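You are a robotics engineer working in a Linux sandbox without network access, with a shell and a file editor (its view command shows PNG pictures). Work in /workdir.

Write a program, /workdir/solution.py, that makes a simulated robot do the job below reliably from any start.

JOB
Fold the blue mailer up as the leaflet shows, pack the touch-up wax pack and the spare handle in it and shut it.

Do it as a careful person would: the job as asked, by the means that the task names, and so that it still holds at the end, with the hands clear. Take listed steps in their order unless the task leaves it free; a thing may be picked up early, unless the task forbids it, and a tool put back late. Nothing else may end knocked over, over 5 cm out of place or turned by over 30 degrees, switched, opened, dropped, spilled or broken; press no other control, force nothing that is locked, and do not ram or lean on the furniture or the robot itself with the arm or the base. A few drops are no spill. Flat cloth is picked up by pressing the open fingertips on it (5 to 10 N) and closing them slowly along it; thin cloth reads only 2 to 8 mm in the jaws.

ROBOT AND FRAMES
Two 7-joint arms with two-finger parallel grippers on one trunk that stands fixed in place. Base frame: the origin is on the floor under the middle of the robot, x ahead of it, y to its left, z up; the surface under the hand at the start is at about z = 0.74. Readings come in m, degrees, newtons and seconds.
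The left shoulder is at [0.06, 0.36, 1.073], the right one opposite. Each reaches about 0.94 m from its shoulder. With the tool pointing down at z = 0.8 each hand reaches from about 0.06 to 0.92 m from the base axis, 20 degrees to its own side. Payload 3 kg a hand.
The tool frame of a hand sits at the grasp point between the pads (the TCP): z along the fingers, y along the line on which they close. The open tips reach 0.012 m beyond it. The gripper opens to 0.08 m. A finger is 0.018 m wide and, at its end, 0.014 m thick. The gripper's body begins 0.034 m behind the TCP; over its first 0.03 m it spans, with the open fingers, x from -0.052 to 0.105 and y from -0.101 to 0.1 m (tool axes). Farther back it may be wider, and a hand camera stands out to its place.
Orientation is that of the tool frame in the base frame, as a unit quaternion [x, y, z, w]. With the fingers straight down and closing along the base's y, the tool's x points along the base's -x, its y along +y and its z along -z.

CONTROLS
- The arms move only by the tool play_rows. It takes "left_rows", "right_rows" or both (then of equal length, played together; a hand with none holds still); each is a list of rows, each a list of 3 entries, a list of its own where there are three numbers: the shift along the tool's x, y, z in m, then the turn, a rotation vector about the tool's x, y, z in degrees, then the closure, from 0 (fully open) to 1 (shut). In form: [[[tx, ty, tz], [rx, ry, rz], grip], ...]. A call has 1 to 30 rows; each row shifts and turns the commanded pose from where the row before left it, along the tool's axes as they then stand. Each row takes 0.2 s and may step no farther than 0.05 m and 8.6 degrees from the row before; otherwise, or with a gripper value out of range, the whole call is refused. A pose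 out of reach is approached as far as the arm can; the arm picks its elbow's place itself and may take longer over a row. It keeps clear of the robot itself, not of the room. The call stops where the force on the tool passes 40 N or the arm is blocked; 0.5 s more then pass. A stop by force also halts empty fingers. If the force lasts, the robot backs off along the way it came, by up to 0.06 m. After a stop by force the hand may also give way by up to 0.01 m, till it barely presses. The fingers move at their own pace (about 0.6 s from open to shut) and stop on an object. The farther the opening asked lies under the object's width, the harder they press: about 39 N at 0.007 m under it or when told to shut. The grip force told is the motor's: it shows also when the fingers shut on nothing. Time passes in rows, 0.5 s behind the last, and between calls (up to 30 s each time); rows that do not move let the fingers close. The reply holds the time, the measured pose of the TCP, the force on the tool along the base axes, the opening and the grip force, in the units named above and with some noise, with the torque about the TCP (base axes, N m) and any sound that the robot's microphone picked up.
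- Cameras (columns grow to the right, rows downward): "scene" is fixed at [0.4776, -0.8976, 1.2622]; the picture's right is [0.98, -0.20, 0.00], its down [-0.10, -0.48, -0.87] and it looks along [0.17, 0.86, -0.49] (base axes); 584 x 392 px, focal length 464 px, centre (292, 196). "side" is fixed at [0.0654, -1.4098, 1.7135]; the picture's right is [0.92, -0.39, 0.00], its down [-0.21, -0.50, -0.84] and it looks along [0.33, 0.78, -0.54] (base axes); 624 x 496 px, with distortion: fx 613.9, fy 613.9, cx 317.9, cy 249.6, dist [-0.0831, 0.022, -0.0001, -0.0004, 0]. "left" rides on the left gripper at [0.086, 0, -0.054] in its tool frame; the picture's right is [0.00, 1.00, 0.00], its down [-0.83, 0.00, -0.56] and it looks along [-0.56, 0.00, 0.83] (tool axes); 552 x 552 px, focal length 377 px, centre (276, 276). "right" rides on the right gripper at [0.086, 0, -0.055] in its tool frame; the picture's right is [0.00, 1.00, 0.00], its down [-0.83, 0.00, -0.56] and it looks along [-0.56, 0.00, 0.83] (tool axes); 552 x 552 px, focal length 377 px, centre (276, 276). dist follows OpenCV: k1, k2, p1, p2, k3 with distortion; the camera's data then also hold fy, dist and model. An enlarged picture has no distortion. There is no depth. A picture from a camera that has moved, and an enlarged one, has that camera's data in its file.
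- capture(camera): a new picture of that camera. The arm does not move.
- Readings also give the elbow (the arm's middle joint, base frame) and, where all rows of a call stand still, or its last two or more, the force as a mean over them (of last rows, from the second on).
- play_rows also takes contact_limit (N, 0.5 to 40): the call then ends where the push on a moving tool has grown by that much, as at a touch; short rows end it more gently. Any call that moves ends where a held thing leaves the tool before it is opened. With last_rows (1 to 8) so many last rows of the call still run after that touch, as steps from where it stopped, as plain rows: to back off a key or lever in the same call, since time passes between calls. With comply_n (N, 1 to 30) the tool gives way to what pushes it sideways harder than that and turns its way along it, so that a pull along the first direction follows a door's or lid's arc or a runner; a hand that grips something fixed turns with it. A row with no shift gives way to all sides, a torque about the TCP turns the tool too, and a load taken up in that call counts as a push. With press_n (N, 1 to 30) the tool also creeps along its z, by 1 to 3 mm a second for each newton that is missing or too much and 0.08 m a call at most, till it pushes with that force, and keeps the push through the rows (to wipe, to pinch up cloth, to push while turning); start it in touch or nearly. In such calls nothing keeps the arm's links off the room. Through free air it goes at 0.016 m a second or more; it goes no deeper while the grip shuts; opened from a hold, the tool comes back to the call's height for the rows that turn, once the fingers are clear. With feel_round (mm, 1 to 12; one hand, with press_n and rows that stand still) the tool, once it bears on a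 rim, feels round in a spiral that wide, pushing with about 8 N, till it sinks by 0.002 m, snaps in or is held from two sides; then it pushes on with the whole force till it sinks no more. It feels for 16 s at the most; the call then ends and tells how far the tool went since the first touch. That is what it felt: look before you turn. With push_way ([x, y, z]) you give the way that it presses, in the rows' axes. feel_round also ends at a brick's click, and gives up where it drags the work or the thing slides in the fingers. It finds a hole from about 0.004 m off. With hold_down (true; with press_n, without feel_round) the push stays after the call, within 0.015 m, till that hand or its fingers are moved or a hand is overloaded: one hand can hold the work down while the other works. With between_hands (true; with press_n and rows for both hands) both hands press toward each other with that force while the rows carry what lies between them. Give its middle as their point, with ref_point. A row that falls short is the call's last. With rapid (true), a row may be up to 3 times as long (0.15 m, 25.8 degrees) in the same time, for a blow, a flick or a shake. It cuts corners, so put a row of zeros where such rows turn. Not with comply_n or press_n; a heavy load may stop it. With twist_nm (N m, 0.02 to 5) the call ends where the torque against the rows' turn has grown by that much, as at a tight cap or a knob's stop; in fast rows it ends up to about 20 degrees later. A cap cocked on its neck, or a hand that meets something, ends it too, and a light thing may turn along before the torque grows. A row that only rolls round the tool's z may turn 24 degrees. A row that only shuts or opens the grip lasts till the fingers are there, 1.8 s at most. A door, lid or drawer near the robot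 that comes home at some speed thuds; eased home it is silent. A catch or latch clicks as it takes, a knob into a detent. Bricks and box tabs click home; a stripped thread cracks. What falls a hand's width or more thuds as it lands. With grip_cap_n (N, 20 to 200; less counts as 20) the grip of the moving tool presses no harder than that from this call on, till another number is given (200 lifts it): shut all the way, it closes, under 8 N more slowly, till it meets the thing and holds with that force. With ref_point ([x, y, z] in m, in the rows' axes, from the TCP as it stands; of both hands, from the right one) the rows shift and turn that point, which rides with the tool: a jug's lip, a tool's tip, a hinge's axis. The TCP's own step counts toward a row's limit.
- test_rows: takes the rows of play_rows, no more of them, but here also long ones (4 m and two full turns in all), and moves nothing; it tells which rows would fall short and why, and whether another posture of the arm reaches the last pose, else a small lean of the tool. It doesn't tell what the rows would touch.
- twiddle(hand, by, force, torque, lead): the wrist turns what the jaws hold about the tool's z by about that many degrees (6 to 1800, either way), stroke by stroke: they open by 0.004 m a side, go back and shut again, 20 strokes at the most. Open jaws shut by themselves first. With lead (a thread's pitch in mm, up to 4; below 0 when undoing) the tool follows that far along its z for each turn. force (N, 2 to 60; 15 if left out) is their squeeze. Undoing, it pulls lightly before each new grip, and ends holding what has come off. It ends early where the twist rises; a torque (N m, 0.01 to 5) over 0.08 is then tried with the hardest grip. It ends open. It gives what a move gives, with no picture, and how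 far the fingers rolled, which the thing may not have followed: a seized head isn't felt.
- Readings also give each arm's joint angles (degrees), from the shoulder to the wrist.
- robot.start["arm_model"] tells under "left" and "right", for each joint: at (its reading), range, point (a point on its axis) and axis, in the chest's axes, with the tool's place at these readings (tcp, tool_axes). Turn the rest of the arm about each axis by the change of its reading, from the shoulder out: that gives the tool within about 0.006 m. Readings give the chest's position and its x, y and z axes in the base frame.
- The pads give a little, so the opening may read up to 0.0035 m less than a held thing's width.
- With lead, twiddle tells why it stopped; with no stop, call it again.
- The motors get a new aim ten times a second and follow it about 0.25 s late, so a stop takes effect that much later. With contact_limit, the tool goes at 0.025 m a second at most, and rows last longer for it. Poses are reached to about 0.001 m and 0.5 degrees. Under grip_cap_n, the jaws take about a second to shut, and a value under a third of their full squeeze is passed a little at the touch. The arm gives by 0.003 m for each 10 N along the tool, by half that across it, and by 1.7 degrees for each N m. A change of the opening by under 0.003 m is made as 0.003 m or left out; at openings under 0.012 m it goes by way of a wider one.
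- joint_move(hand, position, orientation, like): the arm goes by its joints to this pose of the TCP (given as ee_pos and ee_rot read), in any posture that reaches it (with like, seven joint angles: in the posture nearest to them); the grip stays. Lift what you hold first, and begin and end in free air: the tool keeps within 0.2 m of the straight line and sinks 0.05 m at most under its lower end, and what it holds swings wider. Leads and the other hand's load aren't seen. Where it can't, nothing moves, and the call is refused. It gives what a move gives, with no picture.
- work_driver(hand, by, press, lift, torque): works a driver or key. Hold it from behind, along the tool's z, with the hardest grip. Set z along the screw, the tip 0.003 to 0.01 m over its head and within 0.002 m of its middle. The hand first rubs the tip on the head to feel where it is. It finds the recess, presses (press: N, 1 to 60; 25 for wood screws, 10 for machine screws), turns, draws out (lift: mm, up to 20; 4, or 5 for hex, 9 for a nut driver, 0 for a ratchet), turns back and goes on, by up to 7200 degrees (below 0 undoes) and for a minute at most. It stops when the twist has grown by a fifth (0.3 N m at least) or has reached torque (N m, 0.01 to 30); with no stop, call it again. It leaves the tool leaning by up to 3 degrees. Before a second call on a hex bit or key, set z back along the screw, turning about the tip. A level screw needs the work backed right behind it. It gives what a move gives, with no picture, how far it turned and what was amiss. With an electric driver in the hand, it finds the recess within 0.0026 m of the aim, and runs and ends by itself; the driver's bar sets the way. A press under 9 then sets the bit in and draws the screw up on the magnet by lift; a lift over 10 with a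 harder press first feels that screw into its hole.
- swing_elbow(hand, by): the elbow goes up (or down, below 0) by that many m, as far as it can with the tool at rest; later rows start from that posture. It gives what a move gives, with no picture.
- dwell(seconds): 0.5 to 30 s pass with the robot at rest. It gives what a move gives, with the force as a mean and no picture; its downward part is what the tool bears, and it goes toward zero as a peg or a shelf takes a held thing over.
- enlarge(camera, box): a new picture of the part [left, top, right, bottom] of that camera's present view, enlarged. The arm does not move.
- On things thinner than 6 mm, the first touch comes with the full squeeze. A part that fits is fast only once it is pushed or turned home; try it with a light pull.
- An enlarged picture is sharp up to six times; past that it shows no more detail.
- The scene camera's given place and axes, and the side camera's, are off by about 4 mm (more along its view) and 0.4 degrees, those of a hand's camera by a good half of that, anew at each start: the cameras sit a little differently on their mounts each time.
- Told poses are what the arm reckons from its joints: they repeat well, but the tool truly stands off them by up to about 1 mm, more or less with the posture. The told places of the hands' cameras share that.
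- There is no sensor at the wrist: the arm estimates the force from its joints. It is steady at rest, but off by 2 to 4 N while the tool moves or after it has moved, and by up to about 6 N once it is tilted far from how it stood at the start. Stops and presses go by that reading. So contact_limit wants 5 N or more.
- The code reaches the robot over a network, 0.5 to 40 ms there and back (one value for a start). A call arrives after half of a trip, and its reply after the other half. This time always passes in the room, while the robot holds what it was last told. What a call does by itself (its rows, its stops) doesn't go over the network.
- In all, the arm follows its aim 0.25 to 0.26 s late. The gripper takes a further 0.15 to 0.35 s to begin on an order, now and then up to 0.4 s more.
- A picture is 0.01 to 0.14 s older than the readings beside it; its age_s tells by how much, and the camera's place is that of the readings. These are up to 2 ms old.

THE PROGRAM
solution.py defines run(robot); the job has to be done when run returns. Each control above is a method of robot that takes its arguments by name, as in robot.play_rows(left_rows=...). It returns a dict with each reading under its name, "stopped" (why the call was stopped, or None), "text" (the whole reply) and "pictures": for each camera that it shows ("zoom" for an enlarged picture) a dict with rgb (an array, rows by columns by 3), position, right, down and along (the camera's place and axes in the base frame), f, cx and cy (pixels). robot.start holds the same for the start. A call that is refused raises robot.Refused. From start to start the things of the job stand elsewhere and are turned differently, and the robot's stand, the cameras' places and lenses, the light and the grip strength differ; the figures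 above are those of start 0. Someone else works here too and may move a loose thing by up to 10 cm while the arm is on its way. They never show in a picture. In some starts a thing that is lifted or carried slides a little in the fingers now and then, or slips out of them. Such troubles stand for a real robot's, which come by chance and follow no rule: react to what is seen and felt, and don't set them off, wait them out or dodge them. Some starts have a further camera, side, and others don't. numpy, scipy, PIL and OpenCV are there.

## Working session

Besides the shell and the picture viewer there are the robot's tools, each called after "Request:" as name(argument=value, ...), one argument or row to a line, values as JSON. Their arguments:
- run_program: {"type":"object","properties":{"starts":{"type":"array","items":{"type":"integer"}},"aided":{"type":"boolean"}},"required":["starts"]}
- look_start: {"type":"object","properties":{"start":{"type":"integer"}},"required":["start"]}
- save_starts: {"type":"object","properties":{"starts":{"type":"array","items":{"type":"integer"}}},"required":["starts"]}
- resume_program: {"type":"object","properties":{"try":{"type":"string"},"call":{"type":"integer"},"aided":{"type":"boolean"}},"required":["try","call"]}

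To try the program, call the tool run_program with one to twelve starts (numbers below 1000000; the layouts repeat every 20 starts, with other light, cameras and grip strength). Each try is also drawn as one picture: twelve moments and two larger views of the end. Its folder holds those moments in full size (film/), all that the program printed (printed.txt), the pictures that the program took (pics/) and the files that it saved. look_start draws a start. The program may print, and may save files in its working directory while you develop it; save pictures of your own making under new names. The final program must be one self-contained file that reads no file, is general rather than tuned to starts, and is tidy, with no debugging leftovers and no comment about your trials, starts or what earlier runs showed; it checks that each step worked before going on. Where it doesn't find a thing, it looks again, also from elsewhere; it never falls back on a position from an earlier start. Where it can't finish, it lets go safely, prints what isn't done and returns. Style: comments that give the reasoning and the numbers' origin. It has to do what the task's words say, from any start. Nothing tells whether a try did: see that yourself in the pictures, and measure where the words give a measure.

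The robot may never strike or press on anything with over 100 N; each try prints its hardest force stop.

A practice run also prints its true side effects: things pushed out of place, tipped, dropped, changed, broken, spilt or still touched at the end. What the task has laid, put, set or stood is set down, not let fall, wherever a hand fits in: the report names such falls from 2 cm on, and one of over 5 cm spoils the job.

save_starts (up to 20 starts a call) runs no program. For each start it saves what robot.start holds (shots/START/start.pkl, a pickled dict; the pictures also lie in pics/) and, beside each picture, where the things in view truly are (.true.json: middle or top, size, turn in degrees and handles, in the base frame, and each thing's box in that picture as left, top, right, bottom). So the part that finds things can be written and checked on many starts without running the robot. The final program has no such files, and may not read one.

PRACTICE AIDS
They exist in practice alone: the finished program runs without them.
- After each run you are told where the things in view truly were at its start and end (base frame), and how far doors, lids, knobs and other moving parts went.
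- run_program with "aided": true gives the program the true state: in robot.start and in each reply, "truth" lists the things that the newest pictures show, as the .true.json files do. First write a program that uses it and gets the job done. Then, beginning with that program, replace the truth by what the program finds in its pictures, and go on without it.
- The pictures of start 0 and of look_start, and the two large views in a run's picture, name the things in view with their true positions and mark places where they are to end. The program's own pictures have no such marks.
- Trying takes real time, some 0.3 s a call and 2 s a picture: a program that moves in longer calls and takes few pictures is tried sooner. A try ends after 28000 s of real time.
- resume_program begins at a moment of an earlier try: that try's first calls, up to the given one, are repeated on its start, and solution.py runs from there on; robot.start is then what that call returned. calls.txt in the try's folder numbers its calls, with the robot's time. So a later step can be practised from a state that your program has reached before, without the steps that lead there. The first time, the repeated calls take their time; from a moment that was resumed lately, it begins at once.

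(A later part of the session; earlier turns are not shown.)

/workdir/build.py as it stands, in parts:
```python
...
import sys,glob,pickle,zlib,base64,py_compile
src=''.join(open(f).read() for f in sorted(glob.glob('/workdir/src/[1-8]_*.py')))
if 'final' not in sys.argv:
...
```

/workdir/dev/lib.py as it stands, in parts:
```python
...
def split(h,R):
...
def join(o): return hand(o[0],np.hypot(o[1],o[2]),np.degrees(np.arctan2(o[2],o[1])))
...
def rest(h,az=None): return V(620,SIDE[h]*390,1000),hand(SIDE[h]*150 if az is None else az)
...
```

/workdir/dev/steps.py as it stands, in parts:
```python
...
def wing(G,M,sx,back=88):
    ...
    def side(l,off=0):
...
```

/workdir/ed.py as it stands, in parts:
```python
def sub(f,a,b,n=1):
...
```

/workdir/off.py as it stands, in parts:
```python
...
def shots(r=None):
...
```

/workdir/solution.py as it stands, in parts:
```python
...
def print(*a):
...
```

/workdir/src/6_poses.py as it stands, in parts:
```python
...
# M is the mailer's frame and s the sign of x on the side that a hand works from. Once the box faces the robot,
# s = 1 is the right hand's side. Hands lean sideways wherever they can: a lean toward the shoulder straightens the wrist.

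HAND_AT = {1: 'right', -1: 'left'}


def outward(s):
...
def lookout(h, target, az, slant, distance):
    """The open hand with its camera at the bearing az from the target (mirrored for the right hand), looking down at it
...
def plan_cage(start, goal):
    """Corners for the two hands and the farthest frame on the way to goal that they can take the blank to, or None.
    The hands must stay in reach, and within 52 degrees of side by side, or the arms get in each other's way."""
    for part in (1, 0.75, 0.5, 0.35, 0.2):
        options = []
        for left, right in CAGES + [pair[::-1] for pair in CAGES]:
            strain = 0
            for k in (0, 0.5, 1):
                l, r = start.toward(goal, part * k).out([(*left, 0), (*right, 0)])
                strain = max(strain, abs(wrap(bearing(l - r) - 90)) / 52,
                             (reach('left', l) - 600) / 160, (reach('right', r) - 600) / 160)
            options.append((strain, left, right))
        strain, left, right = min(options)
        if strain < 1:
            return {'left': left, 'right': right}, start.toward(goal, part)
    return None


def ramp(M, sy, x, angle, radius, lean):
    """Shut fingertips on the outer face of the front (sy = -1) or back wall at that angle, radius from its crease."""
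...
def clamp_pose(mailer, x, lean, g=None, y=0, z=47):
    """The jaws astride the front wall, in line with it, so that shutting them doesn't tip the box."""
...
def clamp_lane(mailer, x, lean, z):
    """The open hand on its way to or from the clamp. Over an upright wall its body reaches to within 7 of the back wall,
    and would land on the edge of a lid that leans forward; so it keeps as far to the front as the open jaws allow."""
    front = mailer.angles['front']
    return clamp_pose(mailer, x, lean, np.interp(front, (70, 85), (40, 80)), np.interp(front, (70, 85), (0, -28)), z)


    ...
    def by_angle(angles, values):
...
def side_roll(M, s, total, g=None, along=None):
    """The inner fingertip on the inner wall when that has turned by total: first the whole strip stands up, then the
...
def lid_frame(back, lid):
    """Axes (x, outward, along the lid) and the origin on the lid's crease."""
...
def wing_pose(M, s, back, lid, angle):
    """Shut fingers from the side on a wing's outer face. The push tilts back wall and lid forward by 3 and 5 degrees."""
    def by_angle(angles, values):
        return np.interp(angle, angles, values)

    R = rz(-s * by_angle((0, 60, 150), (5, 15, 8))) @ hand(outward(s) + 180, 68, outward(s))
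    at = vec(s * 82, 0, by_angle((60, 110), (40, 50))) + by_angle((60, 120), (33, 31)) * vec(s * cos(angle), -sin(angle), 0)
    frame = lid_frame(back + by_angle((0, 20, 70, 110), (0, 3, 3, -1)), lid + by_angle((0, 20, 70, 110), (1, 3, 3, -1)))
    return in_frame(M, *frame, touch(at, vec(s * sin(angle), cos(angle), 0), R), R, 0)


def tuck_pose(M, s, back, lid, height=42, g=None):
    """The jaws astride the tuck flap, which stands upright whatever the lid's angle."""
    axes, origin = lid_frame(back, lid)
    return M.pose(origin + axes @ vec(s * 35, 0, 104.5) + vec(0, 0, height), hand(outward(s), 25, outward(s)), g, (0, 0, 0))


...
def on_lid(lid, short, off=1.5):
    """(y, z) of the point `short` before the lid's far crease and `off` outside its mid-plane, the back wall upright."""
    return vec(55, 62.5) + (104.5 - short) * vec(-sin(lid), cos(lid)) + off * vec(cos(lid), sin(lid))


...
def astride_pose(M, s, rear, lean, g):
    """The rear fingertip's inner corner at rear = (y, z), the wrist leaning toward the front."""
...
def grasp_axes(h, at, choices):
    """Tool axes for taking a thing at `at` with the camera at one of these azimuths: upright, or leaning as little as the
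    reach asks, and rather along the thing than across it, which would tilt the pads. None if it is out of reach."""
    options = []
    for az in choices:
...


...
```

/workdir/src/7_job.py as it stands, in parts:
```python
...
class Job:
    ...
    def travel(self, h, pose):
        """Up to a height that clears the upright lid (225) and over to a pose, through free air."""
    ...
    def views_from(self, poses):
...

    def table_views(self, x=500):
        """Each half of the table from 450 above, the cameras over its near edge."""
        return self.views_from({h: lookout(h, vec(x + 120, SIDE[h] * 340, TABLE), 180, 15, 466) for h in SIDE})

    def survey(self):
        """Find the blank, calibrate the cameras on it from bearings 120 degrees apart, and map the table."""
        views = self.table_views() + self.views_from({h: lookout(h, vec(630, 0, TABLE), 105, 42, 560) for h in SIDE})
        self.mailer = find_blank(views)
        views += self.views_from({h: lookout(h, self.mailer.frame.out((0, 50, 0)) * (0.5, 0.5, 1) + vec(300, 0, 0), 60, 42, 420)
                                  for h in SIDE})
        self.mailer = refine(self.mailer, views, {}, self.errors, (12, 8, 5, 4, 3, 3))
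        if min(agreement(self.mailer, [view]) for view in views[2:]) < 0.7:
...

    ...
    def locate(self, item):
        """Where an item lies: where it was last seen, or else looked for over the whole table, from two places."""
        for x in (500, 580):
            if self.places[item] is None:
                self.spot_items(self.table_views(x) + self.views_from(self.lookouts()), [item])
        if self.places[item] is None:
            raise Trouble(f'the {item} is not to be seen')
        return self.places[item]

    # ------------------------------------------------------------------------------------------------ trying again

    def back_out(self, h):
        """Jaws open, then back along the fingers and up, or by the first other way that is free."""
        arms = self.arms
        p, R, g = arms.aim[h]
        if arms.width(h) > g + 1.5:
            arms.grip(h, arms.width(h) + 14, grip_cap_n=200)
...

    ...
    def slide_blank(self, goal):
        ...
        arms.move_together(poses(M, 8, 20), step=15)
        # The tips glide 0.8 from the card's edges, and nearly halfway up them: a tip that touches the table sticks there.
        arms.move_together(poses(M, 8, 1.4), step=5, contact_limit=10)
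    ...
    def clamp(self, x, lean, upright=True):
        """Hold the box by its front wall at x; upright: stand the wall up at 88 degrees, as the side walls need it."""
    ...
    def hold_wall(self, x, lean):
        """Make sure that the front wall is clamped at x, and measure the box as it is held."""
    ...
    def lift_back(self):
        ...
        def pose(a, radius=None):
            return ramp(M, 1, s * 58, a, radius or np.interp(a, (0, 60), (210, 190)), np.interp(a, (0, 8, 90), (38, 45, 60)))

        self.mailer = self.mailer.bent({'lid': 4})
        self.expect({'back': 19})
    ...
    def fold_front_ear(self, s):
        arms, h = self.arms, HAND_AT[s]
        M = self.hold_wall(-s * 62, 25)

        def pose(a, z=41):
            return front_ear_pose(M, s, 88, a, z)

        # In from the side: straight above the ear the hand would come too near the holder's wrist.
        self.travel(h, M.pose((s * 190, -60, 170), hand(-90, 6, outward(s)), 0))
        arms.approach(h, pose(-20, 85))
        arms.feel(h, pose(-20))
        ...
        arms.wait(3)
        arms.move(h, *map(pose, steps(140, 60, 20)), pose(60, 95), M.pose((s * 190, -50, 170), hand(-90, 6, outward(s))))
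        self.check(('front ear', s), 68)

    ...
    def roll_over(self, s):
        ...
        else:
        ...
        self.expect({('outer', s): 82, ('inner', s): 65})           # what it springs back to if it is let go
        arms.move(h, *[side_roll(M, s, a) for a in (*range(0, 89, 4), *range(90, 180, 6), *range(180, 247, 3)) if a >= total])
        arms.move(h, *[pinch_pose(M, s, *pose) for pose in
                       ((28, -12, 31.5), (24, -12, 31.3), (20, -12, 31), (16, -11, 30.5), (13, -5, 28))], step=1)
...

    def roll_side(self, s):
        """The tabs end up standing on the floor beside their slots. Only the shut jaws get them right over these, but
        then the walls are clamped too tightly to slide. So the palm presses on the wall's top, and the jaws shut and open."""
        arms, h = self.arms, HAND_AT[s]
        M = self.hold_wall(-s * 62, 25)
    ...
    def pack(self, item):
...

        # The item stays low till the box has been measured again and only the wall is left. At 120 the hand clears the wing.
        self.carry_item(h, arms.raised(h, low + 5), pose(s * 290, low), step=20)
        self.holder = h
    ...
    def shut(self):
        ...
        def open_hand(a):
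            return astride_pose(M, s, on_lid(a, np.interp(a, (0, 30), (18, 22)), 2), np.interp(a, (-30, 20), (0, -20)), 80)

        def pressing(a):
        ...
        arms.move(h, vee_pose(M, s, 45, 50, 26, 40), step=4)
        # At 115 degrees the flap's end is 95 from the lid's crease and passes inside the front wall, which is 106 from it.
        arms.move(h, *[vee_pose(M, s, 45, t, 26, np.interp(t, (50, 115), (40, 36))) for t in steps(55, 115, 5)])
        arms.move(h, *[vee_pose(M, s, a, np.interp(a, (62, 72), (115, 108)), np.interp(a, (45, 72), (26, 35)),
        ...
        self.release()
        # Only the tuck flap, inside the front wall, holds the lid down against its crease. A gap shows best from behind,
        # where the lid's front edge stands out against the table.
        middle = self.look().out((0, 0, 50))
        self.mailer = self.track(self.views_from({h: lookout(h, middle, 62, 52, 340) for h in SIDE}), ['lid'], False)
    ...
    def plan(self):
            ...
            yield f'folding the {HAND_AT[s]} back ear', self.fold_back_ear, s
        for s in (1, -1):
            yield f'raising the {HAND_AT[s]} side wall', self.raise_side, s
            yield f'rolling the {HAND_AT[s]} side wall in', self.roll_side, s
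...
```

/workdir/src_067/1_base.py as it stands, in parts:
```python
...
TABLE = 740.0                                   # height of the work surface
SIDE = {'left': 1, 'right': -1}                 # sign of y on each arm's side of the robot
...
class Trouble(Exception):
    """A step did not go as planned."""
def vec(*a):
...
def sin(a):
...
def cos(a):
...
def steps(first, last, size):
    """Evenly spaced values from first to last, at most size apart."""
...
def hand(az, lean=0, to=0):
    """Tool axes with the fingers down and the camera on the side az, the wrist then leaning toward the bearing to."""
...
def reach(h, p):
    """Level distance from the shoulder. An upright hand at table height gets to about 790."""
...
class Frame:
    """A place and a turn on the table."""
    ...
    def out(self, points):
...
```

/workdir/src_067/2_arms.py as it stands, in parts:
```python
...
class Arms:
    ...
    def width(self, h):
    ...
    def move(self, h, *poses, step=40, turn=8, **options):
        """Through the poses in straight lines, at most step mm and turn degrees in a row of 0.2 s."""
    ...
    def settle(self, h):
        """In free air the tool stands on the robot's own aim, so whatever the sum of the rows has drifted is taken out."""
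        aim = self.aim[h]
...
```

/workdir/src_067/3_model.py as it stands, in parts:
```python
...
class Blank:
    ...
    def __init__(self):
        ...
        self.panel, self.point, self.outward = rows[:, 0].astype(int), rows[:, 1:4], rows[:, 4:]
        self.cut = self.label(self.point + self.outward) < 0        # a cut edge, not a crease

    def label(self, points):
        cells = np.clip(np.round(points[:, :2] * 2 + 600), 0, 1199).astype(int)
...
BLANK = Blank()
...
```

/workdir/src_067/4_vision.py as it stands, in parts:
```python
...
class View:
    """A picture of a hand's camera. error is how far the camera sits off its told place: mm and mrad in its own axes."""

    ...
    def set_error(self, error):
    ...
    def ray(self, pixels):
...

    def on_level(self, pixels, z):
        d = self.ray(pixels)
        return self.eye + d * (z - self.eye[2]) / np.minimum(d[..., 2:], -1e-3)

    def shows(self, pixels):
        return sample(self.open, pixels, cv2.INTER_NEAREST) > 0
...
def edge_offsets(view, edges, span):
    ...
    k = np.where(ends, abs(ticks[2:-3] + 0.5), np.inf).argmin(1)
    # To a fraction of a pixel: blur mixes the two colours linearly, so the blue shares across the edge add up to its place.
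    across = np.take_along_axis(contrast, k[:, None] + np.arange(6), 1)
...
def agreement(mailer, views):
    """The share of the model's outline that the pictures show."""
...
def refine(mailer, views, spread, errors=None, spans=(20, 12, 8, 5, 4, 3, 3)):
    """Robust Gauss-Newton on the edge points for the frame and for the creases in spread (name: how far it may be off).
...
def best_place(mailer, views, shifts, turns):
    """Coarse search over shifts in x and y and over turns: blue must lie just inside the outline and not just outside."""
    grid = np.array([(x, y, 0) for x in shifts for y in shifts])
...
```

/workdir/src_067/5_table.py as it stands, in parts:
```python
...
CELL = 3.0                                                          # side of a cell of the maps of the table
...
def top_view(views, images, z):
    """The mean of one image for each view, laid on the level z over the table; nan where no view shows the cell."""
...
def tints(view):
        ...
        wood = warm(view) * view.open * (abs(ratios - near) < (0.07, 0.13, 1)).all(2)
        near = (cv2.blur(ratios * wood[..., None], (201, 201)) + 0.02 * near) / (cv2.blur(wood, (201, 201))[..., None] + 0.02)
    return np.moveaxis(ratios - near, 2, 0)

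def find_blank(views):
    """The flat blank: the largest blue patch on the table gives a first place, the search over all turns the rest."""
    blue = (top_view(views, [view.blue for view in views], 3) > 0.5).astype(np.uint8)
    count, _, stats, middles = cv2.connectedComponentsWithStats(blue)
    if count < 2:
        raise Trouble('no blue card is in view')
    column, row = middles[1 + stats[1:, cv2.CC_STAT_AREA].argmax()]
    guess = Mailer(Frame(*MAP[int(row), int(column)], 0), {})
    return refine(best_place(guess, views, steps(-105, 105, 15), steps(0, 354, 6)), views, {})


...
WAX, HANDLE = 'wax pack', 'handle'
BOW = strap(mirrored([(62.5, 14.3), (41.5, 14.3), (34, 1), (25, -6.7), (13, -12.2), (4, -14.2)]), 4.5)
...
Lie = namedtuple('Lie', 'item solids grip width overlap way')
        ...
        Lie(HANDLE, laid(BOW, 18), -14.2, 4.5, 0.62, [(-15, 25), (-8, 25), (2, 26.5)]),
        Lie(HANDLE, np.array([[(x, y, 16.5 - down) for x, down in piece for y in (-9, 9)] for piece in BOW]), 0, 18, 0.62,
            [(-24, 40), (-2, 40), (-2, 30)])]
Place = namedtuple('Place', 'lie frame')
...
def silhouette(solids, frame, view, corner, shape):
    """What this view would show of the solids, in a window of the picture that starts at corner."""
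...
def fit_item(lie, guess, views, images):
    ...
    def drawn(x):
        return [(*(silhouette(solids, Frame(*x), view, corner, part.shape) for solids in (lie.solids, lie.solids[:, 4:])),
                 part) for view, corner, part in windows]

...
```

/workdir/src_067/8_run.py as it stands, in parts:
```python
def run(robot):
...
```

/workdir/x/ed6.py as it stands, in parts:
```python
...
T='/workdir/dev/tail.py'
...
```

```bash
cd /workdir && ./build.py final && cat > x/lint.py <<'E'
import ast,re,collections
src=open('/workdir/solution.py').read(); T=ast.parse(src)
used=collections.Counter()
for n in ast.walk(T):
    if isinstance(n,ast.Name) and isinstance(n.ctx,ast.Load): used[n.id]+=1
    if isinstance(n,ast.Attribute) and isinstance(n.ctx,ast.Load): used[n.attr]+=1
for n in ast.walk(T):
    if isinstance(n,(ast.FunctionDef,ast.ClassDef)) and not used[n.name] and not n.name.startswith('__') and n.name!='run': print('unused def',n.name)
    if isinstance(n,ast.Attribute) and isinstance(n.ctx,ast.Store) and not used[n.attr]: print('unused attr',n.attr,n.lineno)
    if isinstance(n,(ast.Import,ast.ImportFrom)):
        for a in n.names:
            if not used[a.asname or a.name]: print('unused import',a.name)
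    if isinstance(n,ast.FunctionDef):
        loads={x.id for x in ast.walk(n) if isinstance(x,ast.Name) and isinstance(x.ctx,ast.Load)}
        for x in ast.walk(n):
            if isinstance(x,ast.Name) and isinstance(x.ctx,ast.Store) and x.id not in loads and x.id!='_': print('unused local',n.name,x.id,x.lineno)
        for a in n.args.args:
            if a.arg not in loads and a.arg!='self': print('unused arg',n.name,a.arg)
for n in T.body:
    if isinstance(n,ast.Assign):
        for x in ast.walk(n):
            if isinstance(x,ast.Name) and isinstance(x.ctx,ast.Store) and not used[x.id] and x.id!='_': print('unused global',x.id)
L=src.split('\n')
for i,l in enumerate(L):
    if len(l)>120: print('long',i+1,len(l),l.strip()[:50])
    if l!=l.rstrip(): print('trailing',i+1)
    if l.startswith('# ---') and i>30 and (L[i-1] or L[i-2]): print('spacing',i+1)
    if re.search(r'\b(trial|try \d|start \d|earlier run|debug|TODO)',l,re.I): print('word',i+1,l)
print(len(L),'lines')
E
python3 x/lint.py
```

```text
unused def on_level
unused local back_out p 1107
long 212 123 """In free air the tool stands on the robot's own 
long 403 121 """A picture of a hand's camera. error is how far 
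long 455 121 # ------------------------------------------------
long 489 124 # To a fraction of a pixel: blur mixes the two col
long 558 122 """Coarse search over shifts in x and y and over t
long 611 126 near = (cv2.blur(ratios * wood[..., None], (201, 2
long 666 122 Lie(HANDLE, np.array([[(x, y, 16.5 - down) for x, 
long 713 122 return [(*(silhouette(solids, Frame(*x), view, cor
spacing 769
long 771 122 # s = 1 is the right hand's side. Hands lean sidew
long 846 121 """The open hand on its way to or from the clamp. 
long 920 121 """Shut fingers from the side on a wing's outer fa
long 925 124 at = vec(s * 82, 0, by_angle((60, 110), (40, 50)))
long 933 124 return M.pose(origin + axes @ vec(s * 35, 0, 104.5
long 942 121 """(y, z) of the point `short` before the lid's fa
long 965 122 """Tool axes for taking a thing at `at` with the c
long 1079 128 views += self.views_from({h: lookout(h, self.maile
long 1302 122 # The tips glide 0.8 from the card's edges, and ne
long 1399 121 # ------------------------------------------------
long 1444 125 return ramp(M, 1, s * 58, a, radius or np.interp(a
long 1482 121 # ------------------------------------------------
long 1498 121 arms.move(h, *map(pose, steps(140, 60, 20)), pose(
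long 1570 126 arms.move(h, *[side_roll(M, s, a) for a in (*range
long 1577 126 then the walls are clamped too tightly to slide. S
long 1605 121 # ------------------------------------------------
long 1682 125 # The item stays low till the box has been measure
long 1693 121 # ------------------------------------------------
long 1719 123 return astride_pose(M, s, on_lid(a, np.interp(a, (
long 1729 123 # At 115 degrees the flap's end is 95 from the lid
long 1737 121 # Only the tuck flap, inside the front wall, holds
1777 lines
```

```bash
cd /workdir && grep -ln on_level *.py x/*.py dev/*.py | head; cat ed.py; cat > x/ed2.py <<'E'
from ed import *
import re,glob
for f in glob.glob('/workdir/src/[1-8]_*.py'):
    s=open(f).read()
    s=re.sub(r'(?m)^( *)# -{20,} (.*)$',lambda m:m[1]+'# '+'-'*(117-len(m[1])-len(m[2]))+' '+m[2],s)
    open(f,'w').write(s.rstrip('\n')+('\n' if '8_run' in f else '\n\n\n'))
sub(2,'''"""In free air the tool stands on the robot's own aim, so whatever the sum of the rows has drifted is taken out."""''',
      '''"""In free air the tool stands on the robot's own aim, so any drift in the sum of the rows can be taken out."""''')
sub(4,'''"""A picture of a hand's camera. error is how far the camera sits off its told place: mm and mrad in its own axes."""''',
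      '''"""A picture of a hand's camera. error is how far that sits off its told place: mm and mrad in its own axes."""''')
sub(4,'''    def on_level(self, pixels, z):
        d = self.ray(pixels)
        return self.eye + d * (z - self.eye[2]) / np.minimum(d[..., 2:], -1e-3)

''','')
sub(4,'''# To a fraction of a pixel: blur mixes the two colours linearly, so the blue shares across the edge add up to its place.''',
      '''# To a fraction of a pixel: blur mixes the colours linearly, so the blue shares across the edge sum to its place.''')
sub(4,'''"""Coarse search over shifts in x and y and over turns: blue must lie just inside the outline and not just outside."""''',
      '''"""Coarse search over shifts in x and y and over turns: blue must lie just inside the outline and not outside."""''')
sub(5,'''        near = (cv2.blur(ratios * wood[..., None], (201, 201)) + 0.02 * near) / (cv2.blur(wood, (201, 201))[..., None] + 0.02)
''','''        total, share = cv2.blur(ratios * wood[..., None], (201, 201)), cv2.blur(wood, (201, 201))[..., None]
        near = (total + 0.02 * near) / (share + 0.02)
''')
sub(5,'''        Lie(HANDLE, np.array([[(x, y, 16.5 - down) for x, down in piece for y in (-9, 9)] for piece in BOW]), 0, 18, 0.62,
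            [(-24, 40), (-2, 40), (-2, 30)])]''','''        Lie(HANDLE, np.array([[(x, y, 16.5 - down) for x, down in piece for y in (-9, 9)] for piece in BOW]),
            0, 18, 0.62, [(-24, 40), (-2, 40), (-2, 30)])]''')
sub(5,'''        return [(*(silhouette(solids, Frame(*x), view, corner, part.shape) for solids in (lie.solids, lie.solids[:, 4:])),
                 part) for view, corner, part in windows]''','''        return [(silhouette(lie.solids, Frame(*x), view, corner, part.shape),
                 silhouette(lie.solids[:, 4:], Frame(*x), view, corner, part.shape), part)
                for view, corner, part in windows]''')
sub(5,'''    """The flat blank: the largest blue patch on the table gives a first place, the search over all turns the rest."""
''','''    """The flat blank, or None. The largest blue patch gives a first place, the search over all turns the rest."""
''')
sub(5,'''        raise Trouble('no blue card is in view')
''','''        return None
''')
sub(5,'''    return refine(best_place(guess, views, steps(-105, 105, 15), steps(0, 354, 6)), views, {})
''','''    mailer = refine(best_place(guess, views, steps(-105, 105, 15), steps(0, 354, 6)), views, {})
    return mailer if agreement(mailer, views) > 0.3 else None       # the cameras are not calibrated yet
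''')
sub(6,'''# s = 1 is the right hand's side. Hands lean sideways wherever they can: a lean toward the shoulder straightens the wrist.
''','''# s = 1 is the right hand's side. Hands lean sideways wherever they can: a lean toward the shoulder straightens the
# wrist. Radii, leans and openings are laid out on the panel outlines above and on the hand's size (fingertips 18 x 14,
# body 204 wide from 46 above them, camera 105 out), so that only a fingertip meets the card, and far from the crease.
''')
sub(6,'''    """The open hand on its way to or from the clamp. Over an upright wall its body reaches to within 7 of the back wall,
    and would land on the edge of a lid that leans forward; so it keeps as far to the front as the open jaws allow."""
    front = mailer.angles['front']
    return clamp_pose(mailer, x, lean, np.interp(front, (70, 85), (40, 80)), np.interp(front, (70, 85), (0, -28)), z)
''','''    """The open hand on its way to or from the clamp. Over an upright wall its body reaches to 6 from the back wall and
    would land on the edge of a lid that leans forward, so it keeps as far to the front as the open jaws allow."""
    upright = np.interp(mailer.angles['front'], (70, 85), (0, 1))
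    return clamp_pose(mailer, x, lean, 40 + 40 * upright, -28 * upright, z)
''')
sub(6,'''"""Shut fingers from the side on a wing's outer face. The push tilts back wall and lid forward by 3 and 5 degrees."""''',
      '''"""Shut fingers from the side on a wing's outer face. The push tilts back wall and lid forward by some 3 degrees."""''')
sub(6,'''    at = vec(s * 82, 0, by_angle((60, 110), (40, 50))) + by_angle((60, 120), (33, 31)) * vec(s * cos(angle), -sin(angle), 0)
    frame = lid_frame(back + by_angle((0, 20, 70, 110), (0, 3, 3, -1)), lid + by_angle((0, 20, 70, 110), (1, 3, 3, -1)))
''','''    at = (vec(s * 82, 0, by_angle((60, 110), (40, 50)))
          + by_angle((60, 120), (33, 31)) * vec(s * cos(angle), -sin(angle), 0))
    frame = lid_frame(back + by_angle((0, 20, 70, 110), (0, 3, 3, -1)), lid + by_angle((0, 20, 70, 110), (1, 3, 3, -1)))
''')
sub(6,'''    return M.pose(origin + axes @ vec(s * 35, 0, 104.5) + vec(0, 0, height), hand(outward(s), 25, outward(s)), g, (0, 0, 0))
''','''    crease = origin + axes @ vec(s * 35, 0, 104.5)
    return M.pose(crease + vec(0, 0, height), hand(outward(s), 25, outward(s)), g, (0, 0, 0))
''')
sub(6,'''"""(y, z) of the point `short` before the lid's far crease and `off` outside its mid-plane, the back wall upright."""''',
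      '''"""(y, z) of the point `short` before the lid's far crease and `off` outside its mid-plane, the box being square."""''')
sub(6,'''    """Tool axes for taking a thing at `at` with the camera at one of these azimuths: upright, or leaning as little as the
    reach asks, and rather along the thing than across it, which would tilt the pads. None if it is out of reach."""''',
'''    """Tool axes for taking a thing at `at` with the camera at one of these azimuths: upright, or leaning as little as
    the reach asks, and rather along the thing than across it, which would tilt the pads. None if it is out of reach."""''')
sub(7,'''        views = self.table_views() + self.views_from({h: lookout(h, vec(630, 0, TABLE), 105, 42, 560) for h in SIDE})
        self.mailer = find_blank(views)
        views += self.views_from({h: lookout(h, self.mailer.frame.out((0, 50, 0)) * (0.5, 0.5, 1) + vec(300, 0, 0), 60, 42, 420)
                                  for h in SIDE})
''','''        for x in (500, 580):
            views = self.table_views(x)
            views += self.views_from({h: lookout(h, vec(x + 130, 0, TABLE), 105, 42, 560) for h in SIDE})
            self.mailer = find_blank(views)
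            if self.mailer:
                break
        else:
            raise Trouble('the blank is not to be seen')
        # Aimed halfway between the blank and the middle of the arms' reach, both cameras can get there.
        target = (self.mailer.frame.out((0, 50, 0)) + vec(600, 0, TABLE)) / 2
        views += self.views_from({h: lookout(h, target, 60, 42, 420) for h in SIDE})
''')
sub(7,'''    def table_views(self, x=500):
        """Each half of the table from 450 above, the cameras over its near edge."""''','''    def table_views(self, x):
        """Each half of the table from 450 above, the cameras at x, which is about over its near edge."""''')
sub(7,'''        p, R, g = arms.aim[h]
        if arms.width(h) > g + 1.5:''','''        _, R, g = arms.aim[h]
        if arms.width(h) > g + 1.5:''')
sub(7,'''# The tips glide 0.8 from the card's edges, and nearly halfway up them: a tip that touches the table sticks there.''',
      '''# The tips glide 0.8 from the card's edges and nearly halfway up them: a tip that touches the table sticks.''')
sub(7,'''            return ramp(M, 1, s * 58, a, radius or np.interp(a, (0, 60), (210, 190)), np.interp(a, (0, 8, 90), (38, 45, 60)))
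''','''            return ramp(M, 1, s * 58, a, radius or np.interp(a, (0, 60), (210, 190)),
                        np.interp(a, (0, 8, 90), (38, 45, 60)))
''')
sub(7,'''        arms.move(h, *map(pose, steps(140, 60, 20)), pose(60, 95), M.pose((s * 190, -50, 170), hand(-90, 6, outward(s))))
''','''        arms.move(h, *map(pose, steps(140, 60, 20)), pose(60, 95), M.pose((s * 190, -50, 170), R))
''')
sub(7,'''        M = self.hold_wall(-s * 62, 25)

        def pose(a, z=41):''','''        M, R = self.hold_wall(-s * 62, 25), hand(-90, 6, outward(s))

        def pose(a, z=41):''')
sub(7,'''        self.travel(h, M.pose((s * 190, -60, 170), hand(-90, 6, outward(s)), 0))
''','''        self.travel(h, M.pose((s * 190, -60, 170), R, 0))
''')
sub(7,'''        arms.move(h, *[side_roll(M, s, a) for a in (*range(0, 89, 4), *range(90, 180, 6), *range(180, 247, 3)) if a >= total])
''','''        way = (*range(0, 89, 4), *range(90, 180, 6), *range(180, 247, 3))
        arms.move(h, *[side_roll(M, s, a) for a in way if a >= total])
''')
sub(7,'''        """The tabs end up standing on the floor beside their slots. Only the shut jaws get them right over these, but
        then the walls are clamped too tightly to slide. So the palm presses on the wall's top, and the jaws shut and open."""''',
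'''        """The tabs end up standing on the floor beside their slots. Only the shut jaws get them right over these, but
        then the walls are clamped too tightly to slide. So the palm presses on the wall's top while the jaws shut and
        open again."""''')
sub(7,'''        # The item stays low till the box has been measured again and only the wall is left. At 120 the hand clears the wing.
''','''        # The item stays low till the box has been measured again and only the wall is left to cross.
        # At 120 the hand clears the wing.
''')
sub(7,'''            return astride_pose(M, s, on_lid(a, np.interp(a, (0, 30), (18, 22)), 2), np.interp(a, (-30, 20), (0, -20)), 80)
''','''            rear = on_lid(a, np.interp(a, (0, 30), (18, 22)), 2)
            return astride_pose(M, s, rear, np.interp(a, (-30, 20), (0, -20)), 80)
''')
sub(7,'''        # At 115 degrees the flap's end is 95 from the lid's crease and passes inside the front wall, which is 106 from it.
''','''        # At 115 degrees the flap's end is 95 from the lid's crease and passes inside the front wall, 106 from it.
''')
sub(7,'''        # Only the tuck flap, inside the front wall, holds the lid down against its crease. A gap shows best from behind,
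        # where the lid's front edge stands out against the table.
''','''        # Only the tuck flap, inside the front wall, holds the lid down against its crease. A gap shows best from
        # behind, where the lid's front edge stands out against the table.
''')
sub(7,'''        for s in (1, -1):
            yield f'raising the''','''        for s in (1, -1):           # side by side: an outer wall stays up only once its own tabs are in
            yield f'raising the''')
E
./r x/ed2.py; ./build.py final; python3 x/lint.py
```

```text
solution.py
def sub(f,a,b,n=1):
    f='/workdir/src/'+[x for x in __import__('os').listdir('/workdir/src') if x.startswith(str(f)+'_')][0] if isinstance(f,int) else f
    s=open(f).read(); assert s.count(a)>=1,('missing',f,a); assert n==0 or s.count(a)==n,('count',f,a,s.count(a)); open(f,'w').write(s.replace(a,b))
def between(f,a,b,new):
    f='/workdir/src/'+[x for x in __import__('os').listdir('/workdir/src') if x.startswith(str(f)+'_')][0]
    s=open(f).read(); assert s.count(a)==1,('count',a,s.count(a)); i=s.index(a); j=s.index(b,i+len(a)) if b else len(s); open(f,'w').write(s[:i]+new+s[j:])
1793 lines
```

```bash
cd /workdir && cat off.py | head -40; cat > x/c13.py <<'E'
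from off import *
import glob
out=[]
for d in sorted(glob.glob('/workdir/runs/06[147]_*')+glob.glob('/workdir/runs/059_*')):
    n=d.split('/')[-1]; r='%d_%s'%(int(n[:3]),n.split('start')[1])
    V=[view(r,k) for k in range(4)]
    for v in V: v.set_error(np.zeros(6))
    m=find_blank(V); out.append('%s %.2f'%(r,agreement(m,V) if m else -1))
print(' | '.join(out))
E
./r x/c13.py
```

```text
"""offline access to the src modules (development only)"""
import glob,json,pickle,time,os,sys
for f in sorted(glob.glob('/workdir/src/[1-8]_*.py')): exec(compile(open(f).read(),f,'exec'))
np.set_printoptions(precision=1,suppress=True,linewidth=200)
def things(i):
    T={}
    for f in glob.glob('/workdir/shots/%d/pics/*.true.json'%i):
        t=json.load(open(f))
        for x in (t if isinstance(t,list) else t['things']): T[x['name']]=x
    return T
def draw(view,mailer=None,k=1):
    im=np.clip(view.rgb[:,:,::-1],0,255).astype(np.uint8).copy(); im[view.open==0]//=2
    if k!=1: im=cv2.resize(im,None,fx=k,fy=k,interpolation=cv2.INTER_CUBIC)
    if mailer:
        e=visible_edges(mailer,view); o=edge_offsets(view,e,4)
        for p,d,ol in zip(e.pixel,o,e.outline):
            cv2.circle(im,tuple(np.round(((p+.5)*k-.5)*8).astype(int).tolist()),9,((0,255,0) if ol else (255,255,0)) if abs(d)<1.5 else (0,0,255),-1,cv2.LINE_AA,3)
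    return im
def tile(ims,cols,w=None,out='/workdir/view/a.png'):
    if w: ims=[cv2.resize(i,(w,w*i.shape[0]//i.shape[1]),interpolation=cv2.INTER_AREA) for i in ims]
    ims=list(ims)
    while len(ims)%cols: ims.append(ims[0]*0)
    cv2.imwrite(out,np.vstack([np.hstack(ims[i:i+cols]) for i in range(0,len(ims),cols)]))
def rundir(r=None):
    if r is None or r=='-': return sorted(glob.glob('/workdir/runs/*'))[-1]
    a=str(r).split('_'); return sorted(glob.glob('/workdir/runs/%03d_%s'%(int(a[0]),'start'+a[1] if len(a)>1 else '*')))[0]
def shots(r=None):
    d=rundir(r); S=pickle.load(open(d+'/shots.pkl','rb'))
    fs=[f for f in sorted(glob.glob(d+'/pics/*.png'),key=lambda f:int(os.path.basename(f).split('_')[0])) if '/000_' not in f and f[-8:-4] in('left','ight')]
    for s,f in zip(S,fs[len(fs)-len(S):]): s['file']=f
    return S
def view(s,error=None):
    r=dict(s['reading']); h=s['h']; r['pictures']={h:dict(r['pictures'][h],rgb=cv2.imread(s['file'])[:,:,::-1].copy())}
    return View(h,r,s['error'] if error is None else error)
def model(t): return t and Mailer(Frame(*t[:3]),t[3])
Frame.__repr__=lambda f:'(%.1f %.1f %.1f)'%(f.c[0],f.c[1],f.yaw)
def true_frame(T):
    m=T['blue mailer']; A=[(0,0)]; B=[m['centre'][:2]]
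    for n,q in (('front wall',(0,-54)),('back wall',(0,54)),('right outer wall',(93.2,0)),('left outer wall',(-93.2,0))):
        if n in T and abs(T[n]['t']-m['t'])<0.5: A.append(q); B.append(T[n]['pivot'][:2])Traceback (most recent call last):
  File "/workdir/x/c13.py", line 6, in <module>
    V=[view(r,k) for k in range(4)]
       ~~~~^^^^^
  File "/workdir/off.py", line 33, in view
    r=dict(s['reading']); h=s['h']; r['pictures']={h:dict(r['pictures'][h],rgb=cv2.imread(s['file'])[:,:,::-1].copy())}
           ~^^^^^^^^^^^
TypeError: string indices must be integers, not 'str'
```

```bash
cd /workdir && sed -i 's/V=\[view(r,k) for k in range(4)\]/V=[view(s,np.zeros(6)) for s in shots(r)[:4]]/' x/c13.py && ./r x/c13.py
```

```text
59_20 0.63 | 59_22 0.68 | 59_23 0.73 | 59_31 0.62 | 59_34 0.69 | 59_35 0.85 | 61_21 0.89 | 61_24 0.88 | 61_25 0.83 | 61_26 0.76 | 61_27 0.89 | 61_29 0.85 | 64_21 0.89 | 64_30 0.76 | 64_32 0.92 | 64_33 0.80 | 64_36 0.81 | 64_37 0.87 | 64_38 0.81 | 67_40 0.84 | 67_41 0.69 | 67_42 0.76 | 67_43 0.86 | 67_44 0.73 | 67_45 0.68 | 67_46 0.48 | 67_47 0.87
```

```bash
cd /workdir && cat > x/ed3.py <<'E'
from ed import *
sub(5,'''    count, _, stats, middles = cv2.connectedComponentsWithStats(blue)
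    if count < 2:
        return None
    column, row = middles[1 + stats[1:, cv2.CC_STAT_AREA].argmax()]
''','''    _, _, stats, middles = cv2.connectedComponentsWithStats(blue)
    areas = stats[1:, cv2.CC_STAT_AREA] * CELL ** 2
    if areas.max(initial=0) < BLANK.area / 3:
        return None
    column, row = middles[1 + areas.argmax()]
''')
sub(5,'''    mailer = refine(best_place(guess, views, steps(-105, 105, 15), steps(0, 354, 6)), views, {})
    return mailer if agreement(mailer, views) > 0.3 else None       # the cameras are not calibrated yet
''','''    return refine(best_place(guess, views, steps(-105, 105, 15), steps(0, 354, 6)), views, {})
''')
sub(3,'''        self.cut = self.label(self.point + self.outward) < 0        # a cut edge, not a crease
''','''        self.cut = self.label(self.point + self.outward) < 0        # a cut edge, not a crease
        self.area = (self.labels >= 0).sum() / 4
''')
E
./r x/ed3.py; cat > x/c13.py <<'E'
from off import *
import glob
out=[]
for d in sorted(glob.glob('/workdir/runs/06[147]_*')+glob.glob('/workdir/runs/059_*')):
    n=d.split('/')[-1]; r='%d_%s'%(int(n[:3]),n.split('start')[1])
    V=[view(s,np.zeros(6)) for s in shots(r)[:4]]
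    blue=(top_view(V,[v.blue for v in V],3)>0.5).astype(np.uint8); st=cv2.connectedComponentsWithStats(blue)[2]
    out.append('%s %.2f %d'%(r,st[1:,4].max()*9/BLANK.area,find_blank(V) is not None))
print(' | '.join(out))
E
./r x/c13.py; ./build.py; python3 - <<'E'
import subprocess
subprocess.run('cd /workdir && ./build.py final && python3 x/lint.py && ./build.py',shell=True)
E
```

```text
59_20 0.98 1 | 59_22 0.99 1 | 59_23 0.97 1 | 59_31 0.97 1 | 59_34 0.97 1 | 59_35 0.97 1 | 61_21 0.97 1 | 61_24 0.98 1 | 61_25 0.98 1 | 61_26 0.98 1 | 61_27 0.98 1 | 61_29 0.95 1 | 64_21 0.97 1 | 64_30 0.97 1 | 64_32 0.98 1 | 64_33 0.97 1 | 64_36 0.98 1 | 64_37 0.98 1 | 64_38 0.94 1 | 67_40 0.99 1 | 67_41 0.99 1 | 67_42 0.98 1 | 67_43 0.97 1 | 67_44 0.97 1 | 67_45 0.95 1 | 67_46 1.00 1 | 67_47 0.97 1
1794 lines
```

Request:
run_program(
  starts=[48,49,50,51,52,53,54,55,56,57,58,59],
  aided=true,
)

```text
start 48: the program ran to its end; ended at 1081 s after 656 calls; force stops 0; side effects: none; picture: runs/069_start48/film.png
truly, at the start (base frame, m): blue mailer middle [0.679, 0.167, 0.741], turned 136.0 degrees; touch-up wax pack middle [0.68, -0.315, 0.749], turned 66.0 degrees; blue mailer inside top [0.676, 0.164, 0.743], turned 136.0 degrees; spare handle middle [0.838, 0.312, 0.749], turned -75.0 degrees; blue mailer left lid wing middle [0.637, -0.026, 0.741], turned to 0.0 degrees (shut 90.0, open 0.0); blue mailer tuck flap middle [0.508, -0.01, 0.741], turned to -0.0 degrees (shut 90.0, open 0.0); blue mailer left back ear middle [0.703, 0.028, 0.741], turned to 0.0 degrees (shut 90.0, open 0.0); blue mailer lid middle [0.563, 0.047, 0.741], turned to -0.0 degrees (shut 90.0, open 0.0); blue mailer left inner wall middle [0.816, 0.034, 0.741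], turned to 0.0 degrees (shut 90.0, open 0.0); blue mailer left wall top middle [0.793, 0.057, 0.741], turned to 0.0 degrees (shut 90.0, open 0.0); blue mailer back wall middle [0.62, 0.106, 0.741], turned to -0.0 degrees (shut 90.0, open 0.0); blue mailer left outer wall middle [0.768, 0.081, 0.741], turned to -0.0 degrees (shut 90.0, open 0.0)
truly, at the end (base frame, m): blue mailer middle [0.635, 0.002, 0.741], turned -89.0 degrees; touch-up wax pack middle [0.649, -0.001, 0.752], turned 91.0 degrees; blue mailer inside top [0.639, 0.002, 0.743], turned -89.0 degrees; spare handle middle [0.612, 0.002, 0.76], turned 88.0 degrees; blue mailer right wall top middle [0.637, -0.089, 0.803], turned to 88.5 degrees (shut 90.0, open 0.0); blue mailer left wall top middle [0.633, 0.092, 0.803], turned to 88.2 degrees (shut 90.0, open 0.0); blue mailer right back ear middle [0.667, -0.088, 0.77], turned to 89.5 degrees (shut 90.0, open 0.0); blue mailer left back ear middle [0.663, 0.092, 0.77], turned to 89.5 degrees (shut 90.0, open 0.0); blue mailer right lid wing middle [0.638, -0.079, 0.778], turned to 93.6 degrees (shut 90.0, open 0.0); blue mailer right outer wall middle [0.638, -0.092, 0.772], turned to 89.5 degrees (shut 90.0, open 0.0); blue mailer left lid wing middle [0.634, 0.083, 0.778], turned to 91.1 degrees (shut 90.0, open 0.0); blue mailer right inner wall middle [0.637, -0.085, 0.773], turned to 90.8 degrees (shut 90.0, open 0.0); blue mailer left outer wall middle [0.633, 0.095, 0.772], turned to 89.5 degrees (shut 90.0, open 0.0); blue mailer left inner wall middle [0.633, 0.088, 0.773], turned to 91.2 degrees (shut 90.0, open 0.0); blue mailer right front ear middle [0.607, -0.089, 0.771], turned to 89.5 degrees (shut 90.0, open 0.0); blue mailer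 lid middle [0.636, 0.002, 0.8], turned to 91.3 degrees (shut 90.0, open 0.0)
truly, parts that move: blue mailer left lid wing turns from 90 (shut) to 0 (open) degrees: 0 at the start, -0.3 to 158.6 on the way, 91.1 at the end; blue mailer tuck flap turns from 90 (shut) to 0 (open) degrees: -0 at the start, -1 to 114.8 on the way, 88.3 at the end; blue mailer left back ear turns from 90 (shut) to 0 (open) degrees: 0 at the start, -27.8 to 150 on the way, 89.5 at the end; blue mailer lid turns from 90 (shut) to 0 (open) degrees: -0 at the start, -105.8 to 91.3 on the way, 91.3 at the end; blue mailer left inner wall turns from 90 (shut) to 0 (open) degrees: 0 at the start, 0 to 111.2 on the way, 91.2 at the end; blue mailer left wall top turns from 90 (shut) to 0 (open) degrees: 0 at the start, 0 to 99.3 on the way, 88.2 at the end; blue mailer back wall turns from 90 (shut) to 0 (open) degrees: -0 at the start, -0 to 148.3 on the way, 91.2 at the end; blue mailer left outer wall turns from 90 (shut) to 0 (open) degrees: -0 at the start, -0 to 90.4 on the way, 89.5 at the end
packing the wax pack: stopped in row 14 (right hand): the held thing l
The mailer is folded, packed and shut.

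start 49: the program ran to its end; ended at 995 s after 596 calls; force stops 1, the hardest at 40 N; side effects: none; picture: runs/069_start49/film.png
truly, at the start (base frame, m): blue mailer middle [0.667, -0.207, 0.741], turned 26.0 degrees; touch-up wax pack middle [0.68, -0.497, 0.749], turned -21.0 degrees; blue mailer inside top [0.665, -0.203, 0.743], turned 26.0 degrees; spare handle middle [0.691, 0.174, 0.749], turned 66.0 degrees; blue mailer tuck flap middle [0.558, 0.014, 0.741], turned to -0.0 degrees (shut 90.0, open 0.0); blue mailer left lid wing middle [0.5, -0.103, 0.741], turned to 0.0 degrees (shut 90.0, open 0.0); blue mailer lid middle [0.593, -0.057, 0.741], turned to -0.0 degrees (shut 90.0, open 0.0); blue mailer left front ear middle [0.602, -0.332, 0.741], turned to -0.0 degrees (shut 90.0, open 0.0); blue mailer left inner wall middle [0.496, -0.291, 0.741], turned to -0.0 degrees (shut 90.0, open 0.0); blue mailer left wall top middle [0.526, -0.277, 0.741], turned to -0.0 degrees (shut 90.0, open 0.0); blue mailer right lid wing middle [0.687, -0.01, 0.741], turned to 0.0 degrees (shut 90.0, open 0.0); blue mailer left outer wall middle [0.556, -0.262, 0.741], turned to -0.0 degrees (shut 90.0, open 0.0); blue mailer back wall middle [0.63, -0.131, 0.741], turned to -0.0 degrees (shut 90.0, open 0.0); blue mailer left back ear middle [0.529, -0.183, 0.741], turned to 0.0 degrees (shut 90.0, open 0.0); blue mailer front wall middle [0.704, -0.283, 0.741], turned to 0.0 degrees (shut 90.0, open 0.0); blue mailer right back ear middle [0.733, -0.082, 0.741], turned to 0.0 degrees (shut 90.0, open 0.0)
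truly, at the end (base frame, m): blue mailer middle [0.646, -0.003, 0.741], turned -91.0 degrees; touch-up wax pack middle [0.671, -0.007, 0.752], turned 88.0 degrees; blue mailer inside top [0.65, -0.003, 0.743], turned -91.0 degrees; spare handle middle [0.635, 0.0, 0.752], turned 88.0 degrees; blue mailer left wall top middle [0.647, 0.087, 0.803], turned to 88.3 degrees (shut 90.0, open 0.0); blue mailer right wall top middle [0.645, -0.093, 0.803], turned to 88.1 degrees (shut 90.0, open 0.0); blue mailer left back ear middle [0.677, 0.087, 0.77], turned to 89.5 degrees (shut 90.0, open 0.0); blue mailer right back ear middle [0.674, -0.093, 0.77], turned to 89.5 degrees (shut 90.0, open 0.0); blue mailer left lid wing middle [0.648, 0.078, 0.778], turned to 93.8 degrees (shut 90.0, open 0.0); blue mailer right lid wing middle [0.646, -0.083, 0.778], turned to 93.6 degrees (shut 90.0, open 0.0); blue mailer left outer wall middle [0.647, 0.091, 0.772], turned to 89.5 degrees (shut 90.0, open 0.0); blue mailer right outer wall middle [0.645, -0.096, 0.772], turned to 89.5 degrees (shut 90.0, open 0.0); blue mailer left inner wall middle [0.647, 0.084, 0.773], turned to 91.0 degrees (shut 90.0, open 0.0); blue mailer right inner wall middle [0.645, -0.089, 0.773], turned to 91.2 degrees (shut 90.0, open 0.0); blue mailer left front ear middle [0.617, 0.088, 0.771], turned to 89.5 degrees (shut 90.0, open 0.0); blue mailer right front ear middle [0.614, -0.093, 0.771], turned to 89.5 degrees (shut 90.0, open 0.0)
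truly, parts that move: blue mailer tuck flap turns from 90 (shut) to 0 (open) degrees: -0 at the start, -3.1 to 117.5 on the way, 88.3 at the end; blue mailer left lid wing turns from 90 (shut) to 0 (open) degrees: 0 at the start, -0.2 to 164 on the way, 93.8 at the end; blue mailer lid turns from 90 (shut) to 0 (open) degrees: -0 at the start, -105.8 to 91.3 on the way, 91.3 at the end; blue mailer left front ear turns from 90 (shut) to 0 (open) degrees: -0 at the start, -0.1 to 150.9 on the way, 89.5 at the end; blue mailer left inner wall turns from 90 (shut) to 0 (open) degrees: -0 at the start, -0 to 111 on the way, 91 at the end; blue mailer left wall top turns from 90 (shut) to 0 (open) degrees: -0 at the start, -0.1 to 99.1 on the way, 88.3 at the end; blue mailer right lid wing turns from 90 (shut) to 0 (open) degrees: 0 at the start, 0 to 162.9 on the way, 93.6 at the end; blue mailer left outer wall turns from 90 (shut) to 0 (open) degrees: -0 at the start, -1.3 to 90.4 on the way, 89.5 at the end
shutting the lid: stopped in row 9 (left hand): the force on the tool 
The mailer is folded, packed and shut.

start 50: the program ran to its end; ended at 1010 s after 600 calls; force stops 0; side effects: none; picture: runs/069_start50/film.png
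truly, at the start (base frame, m): blue mailer middle [0.719, -0.121, 0.741], turned 117.0 degrees; touch-up wax pack middle [0.651, -0.392, 0.749], turned -32.0 degrees; blue mailer inside top [0.716, -0.123, 0.743], turned 117.0 degrees; spare handle middle [0.641, 0.242, 0.749], turned 126.0 degrees; blue mailer left lid wing middle [0.616, -0.29, 0.741], turned to 0.0 degrees (shut 90.0, open 0.0); blue mailer right inner wall middle [0.634, 0.05, 0.741], turned to 0.0 degrees (shut 90.0, open 0.0); blue mailer left back ear middle [0.696, -0.26, 0.741], turned to 0.0 degrees (shut 90.0, open 0.0); blue mailer tuck flap middle [0.499, -0.232, 0.741], turned to -0.0 degrees (shut 90.0, open 0.0); blue mailer lid middle [0.57, -0.196, 0.741], turned to -0.0 degrees (shut 90.0, open 0.0); blue mailer right wall top middle [0.649, 0.02, 0.741], turned to 0.0 degrees (shut 90.0, open 0.0); blue mailer back wall middle [0.644, -0.159, 0.741], turned to -0.0 degrees (shut 90.0, open 0.0); blue mailer right outer wall middle [0.664, -0.01, 0.741], turned to -0.0 degrees (shut 90.0, open 0.0); blue mailer right front ear middle [0.743, 0.018, 0.741], turned to -0.0 degrees (shut 90.0, open 0.0); blue mailer left wall top middle [0.79, -0.262, 0.741], turned to 0.0 degrees (shut 90.0, open 0.0); blue mailer left outer wall middle [0.775, -0.232, 0.741], turned to -0.0 degrees (shut 90.0, open 0.0); blue mailer left inner wall middle [0.805, -0.292, 0.741], turned to 0.0 degrees (shut 90.0, open 0.0)
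truly, at the end (base frame, m): blue mailer middle [0.638, -0.002, 0.741], turned -90.0 degrees; touch-up wax pack middle [0.663, -0.003, 0.752], turned 91.0 degrees; blue mailer inside top [0.642, -0.002, 0.743], turned -90.0 degrees; spare handle middle [0.628, 0.001, 0.752], turned 91.0 degrees; blue mailer right wall top middle [0.637, -0.092, 0.803], turned to 87.9 degrees (shut 90.0, open 0.0); blue mailer left wall top middle [0.638, 0.089, 0.803], turned to 88.5 degrees (shut 90.0, open 0.0); blue mailer right back ear middle [0.667, -0.092, 0.77], turned to 89.5 degrees (shut 90.0, open 0.0); blue mailer left back ear middle [0.668, 0.088, 0.77], turned to 89.5 degrees (shut 90.0, open 0.0); blue mailer right lid wing middle [0.638, -0.082, 0.778], turned to 93.4 degrees (shut 90.0, open 0.0); blue mailer left lid wing middle [0.639, 0.079, 0.778], turned to 93.1 degrees (shut 90.0, open 0.0); blue mailer right outer wall middle [0.637, -0.095, 0.772], turned to 89.5 degrees (shut 90.0, open 0.0); blue mailer left outer wall middle [0.638, 0.092, 0.772], turned to 89.5 degrees (shut 90.0, open 0.0); blue mailer right inner wall middle [0.637, -0.088, 0.773], turned to 91.4 degrees (shut 90.0, open 0.0); blue mailer left inner wall middle [0.638, 0.085, 0.773], turned to 90.8 degrees (shut 90.0, open 0.0); blue mailer right front ear middle [0.607, -0.091, 0.771], turned to 89.5 degrees (shut 90.0, open 0.0); blue mailer left front ear middle [0.608, 0.089, 0.771], turned to 89.5 degrees (shut 90.0, open 0.0)
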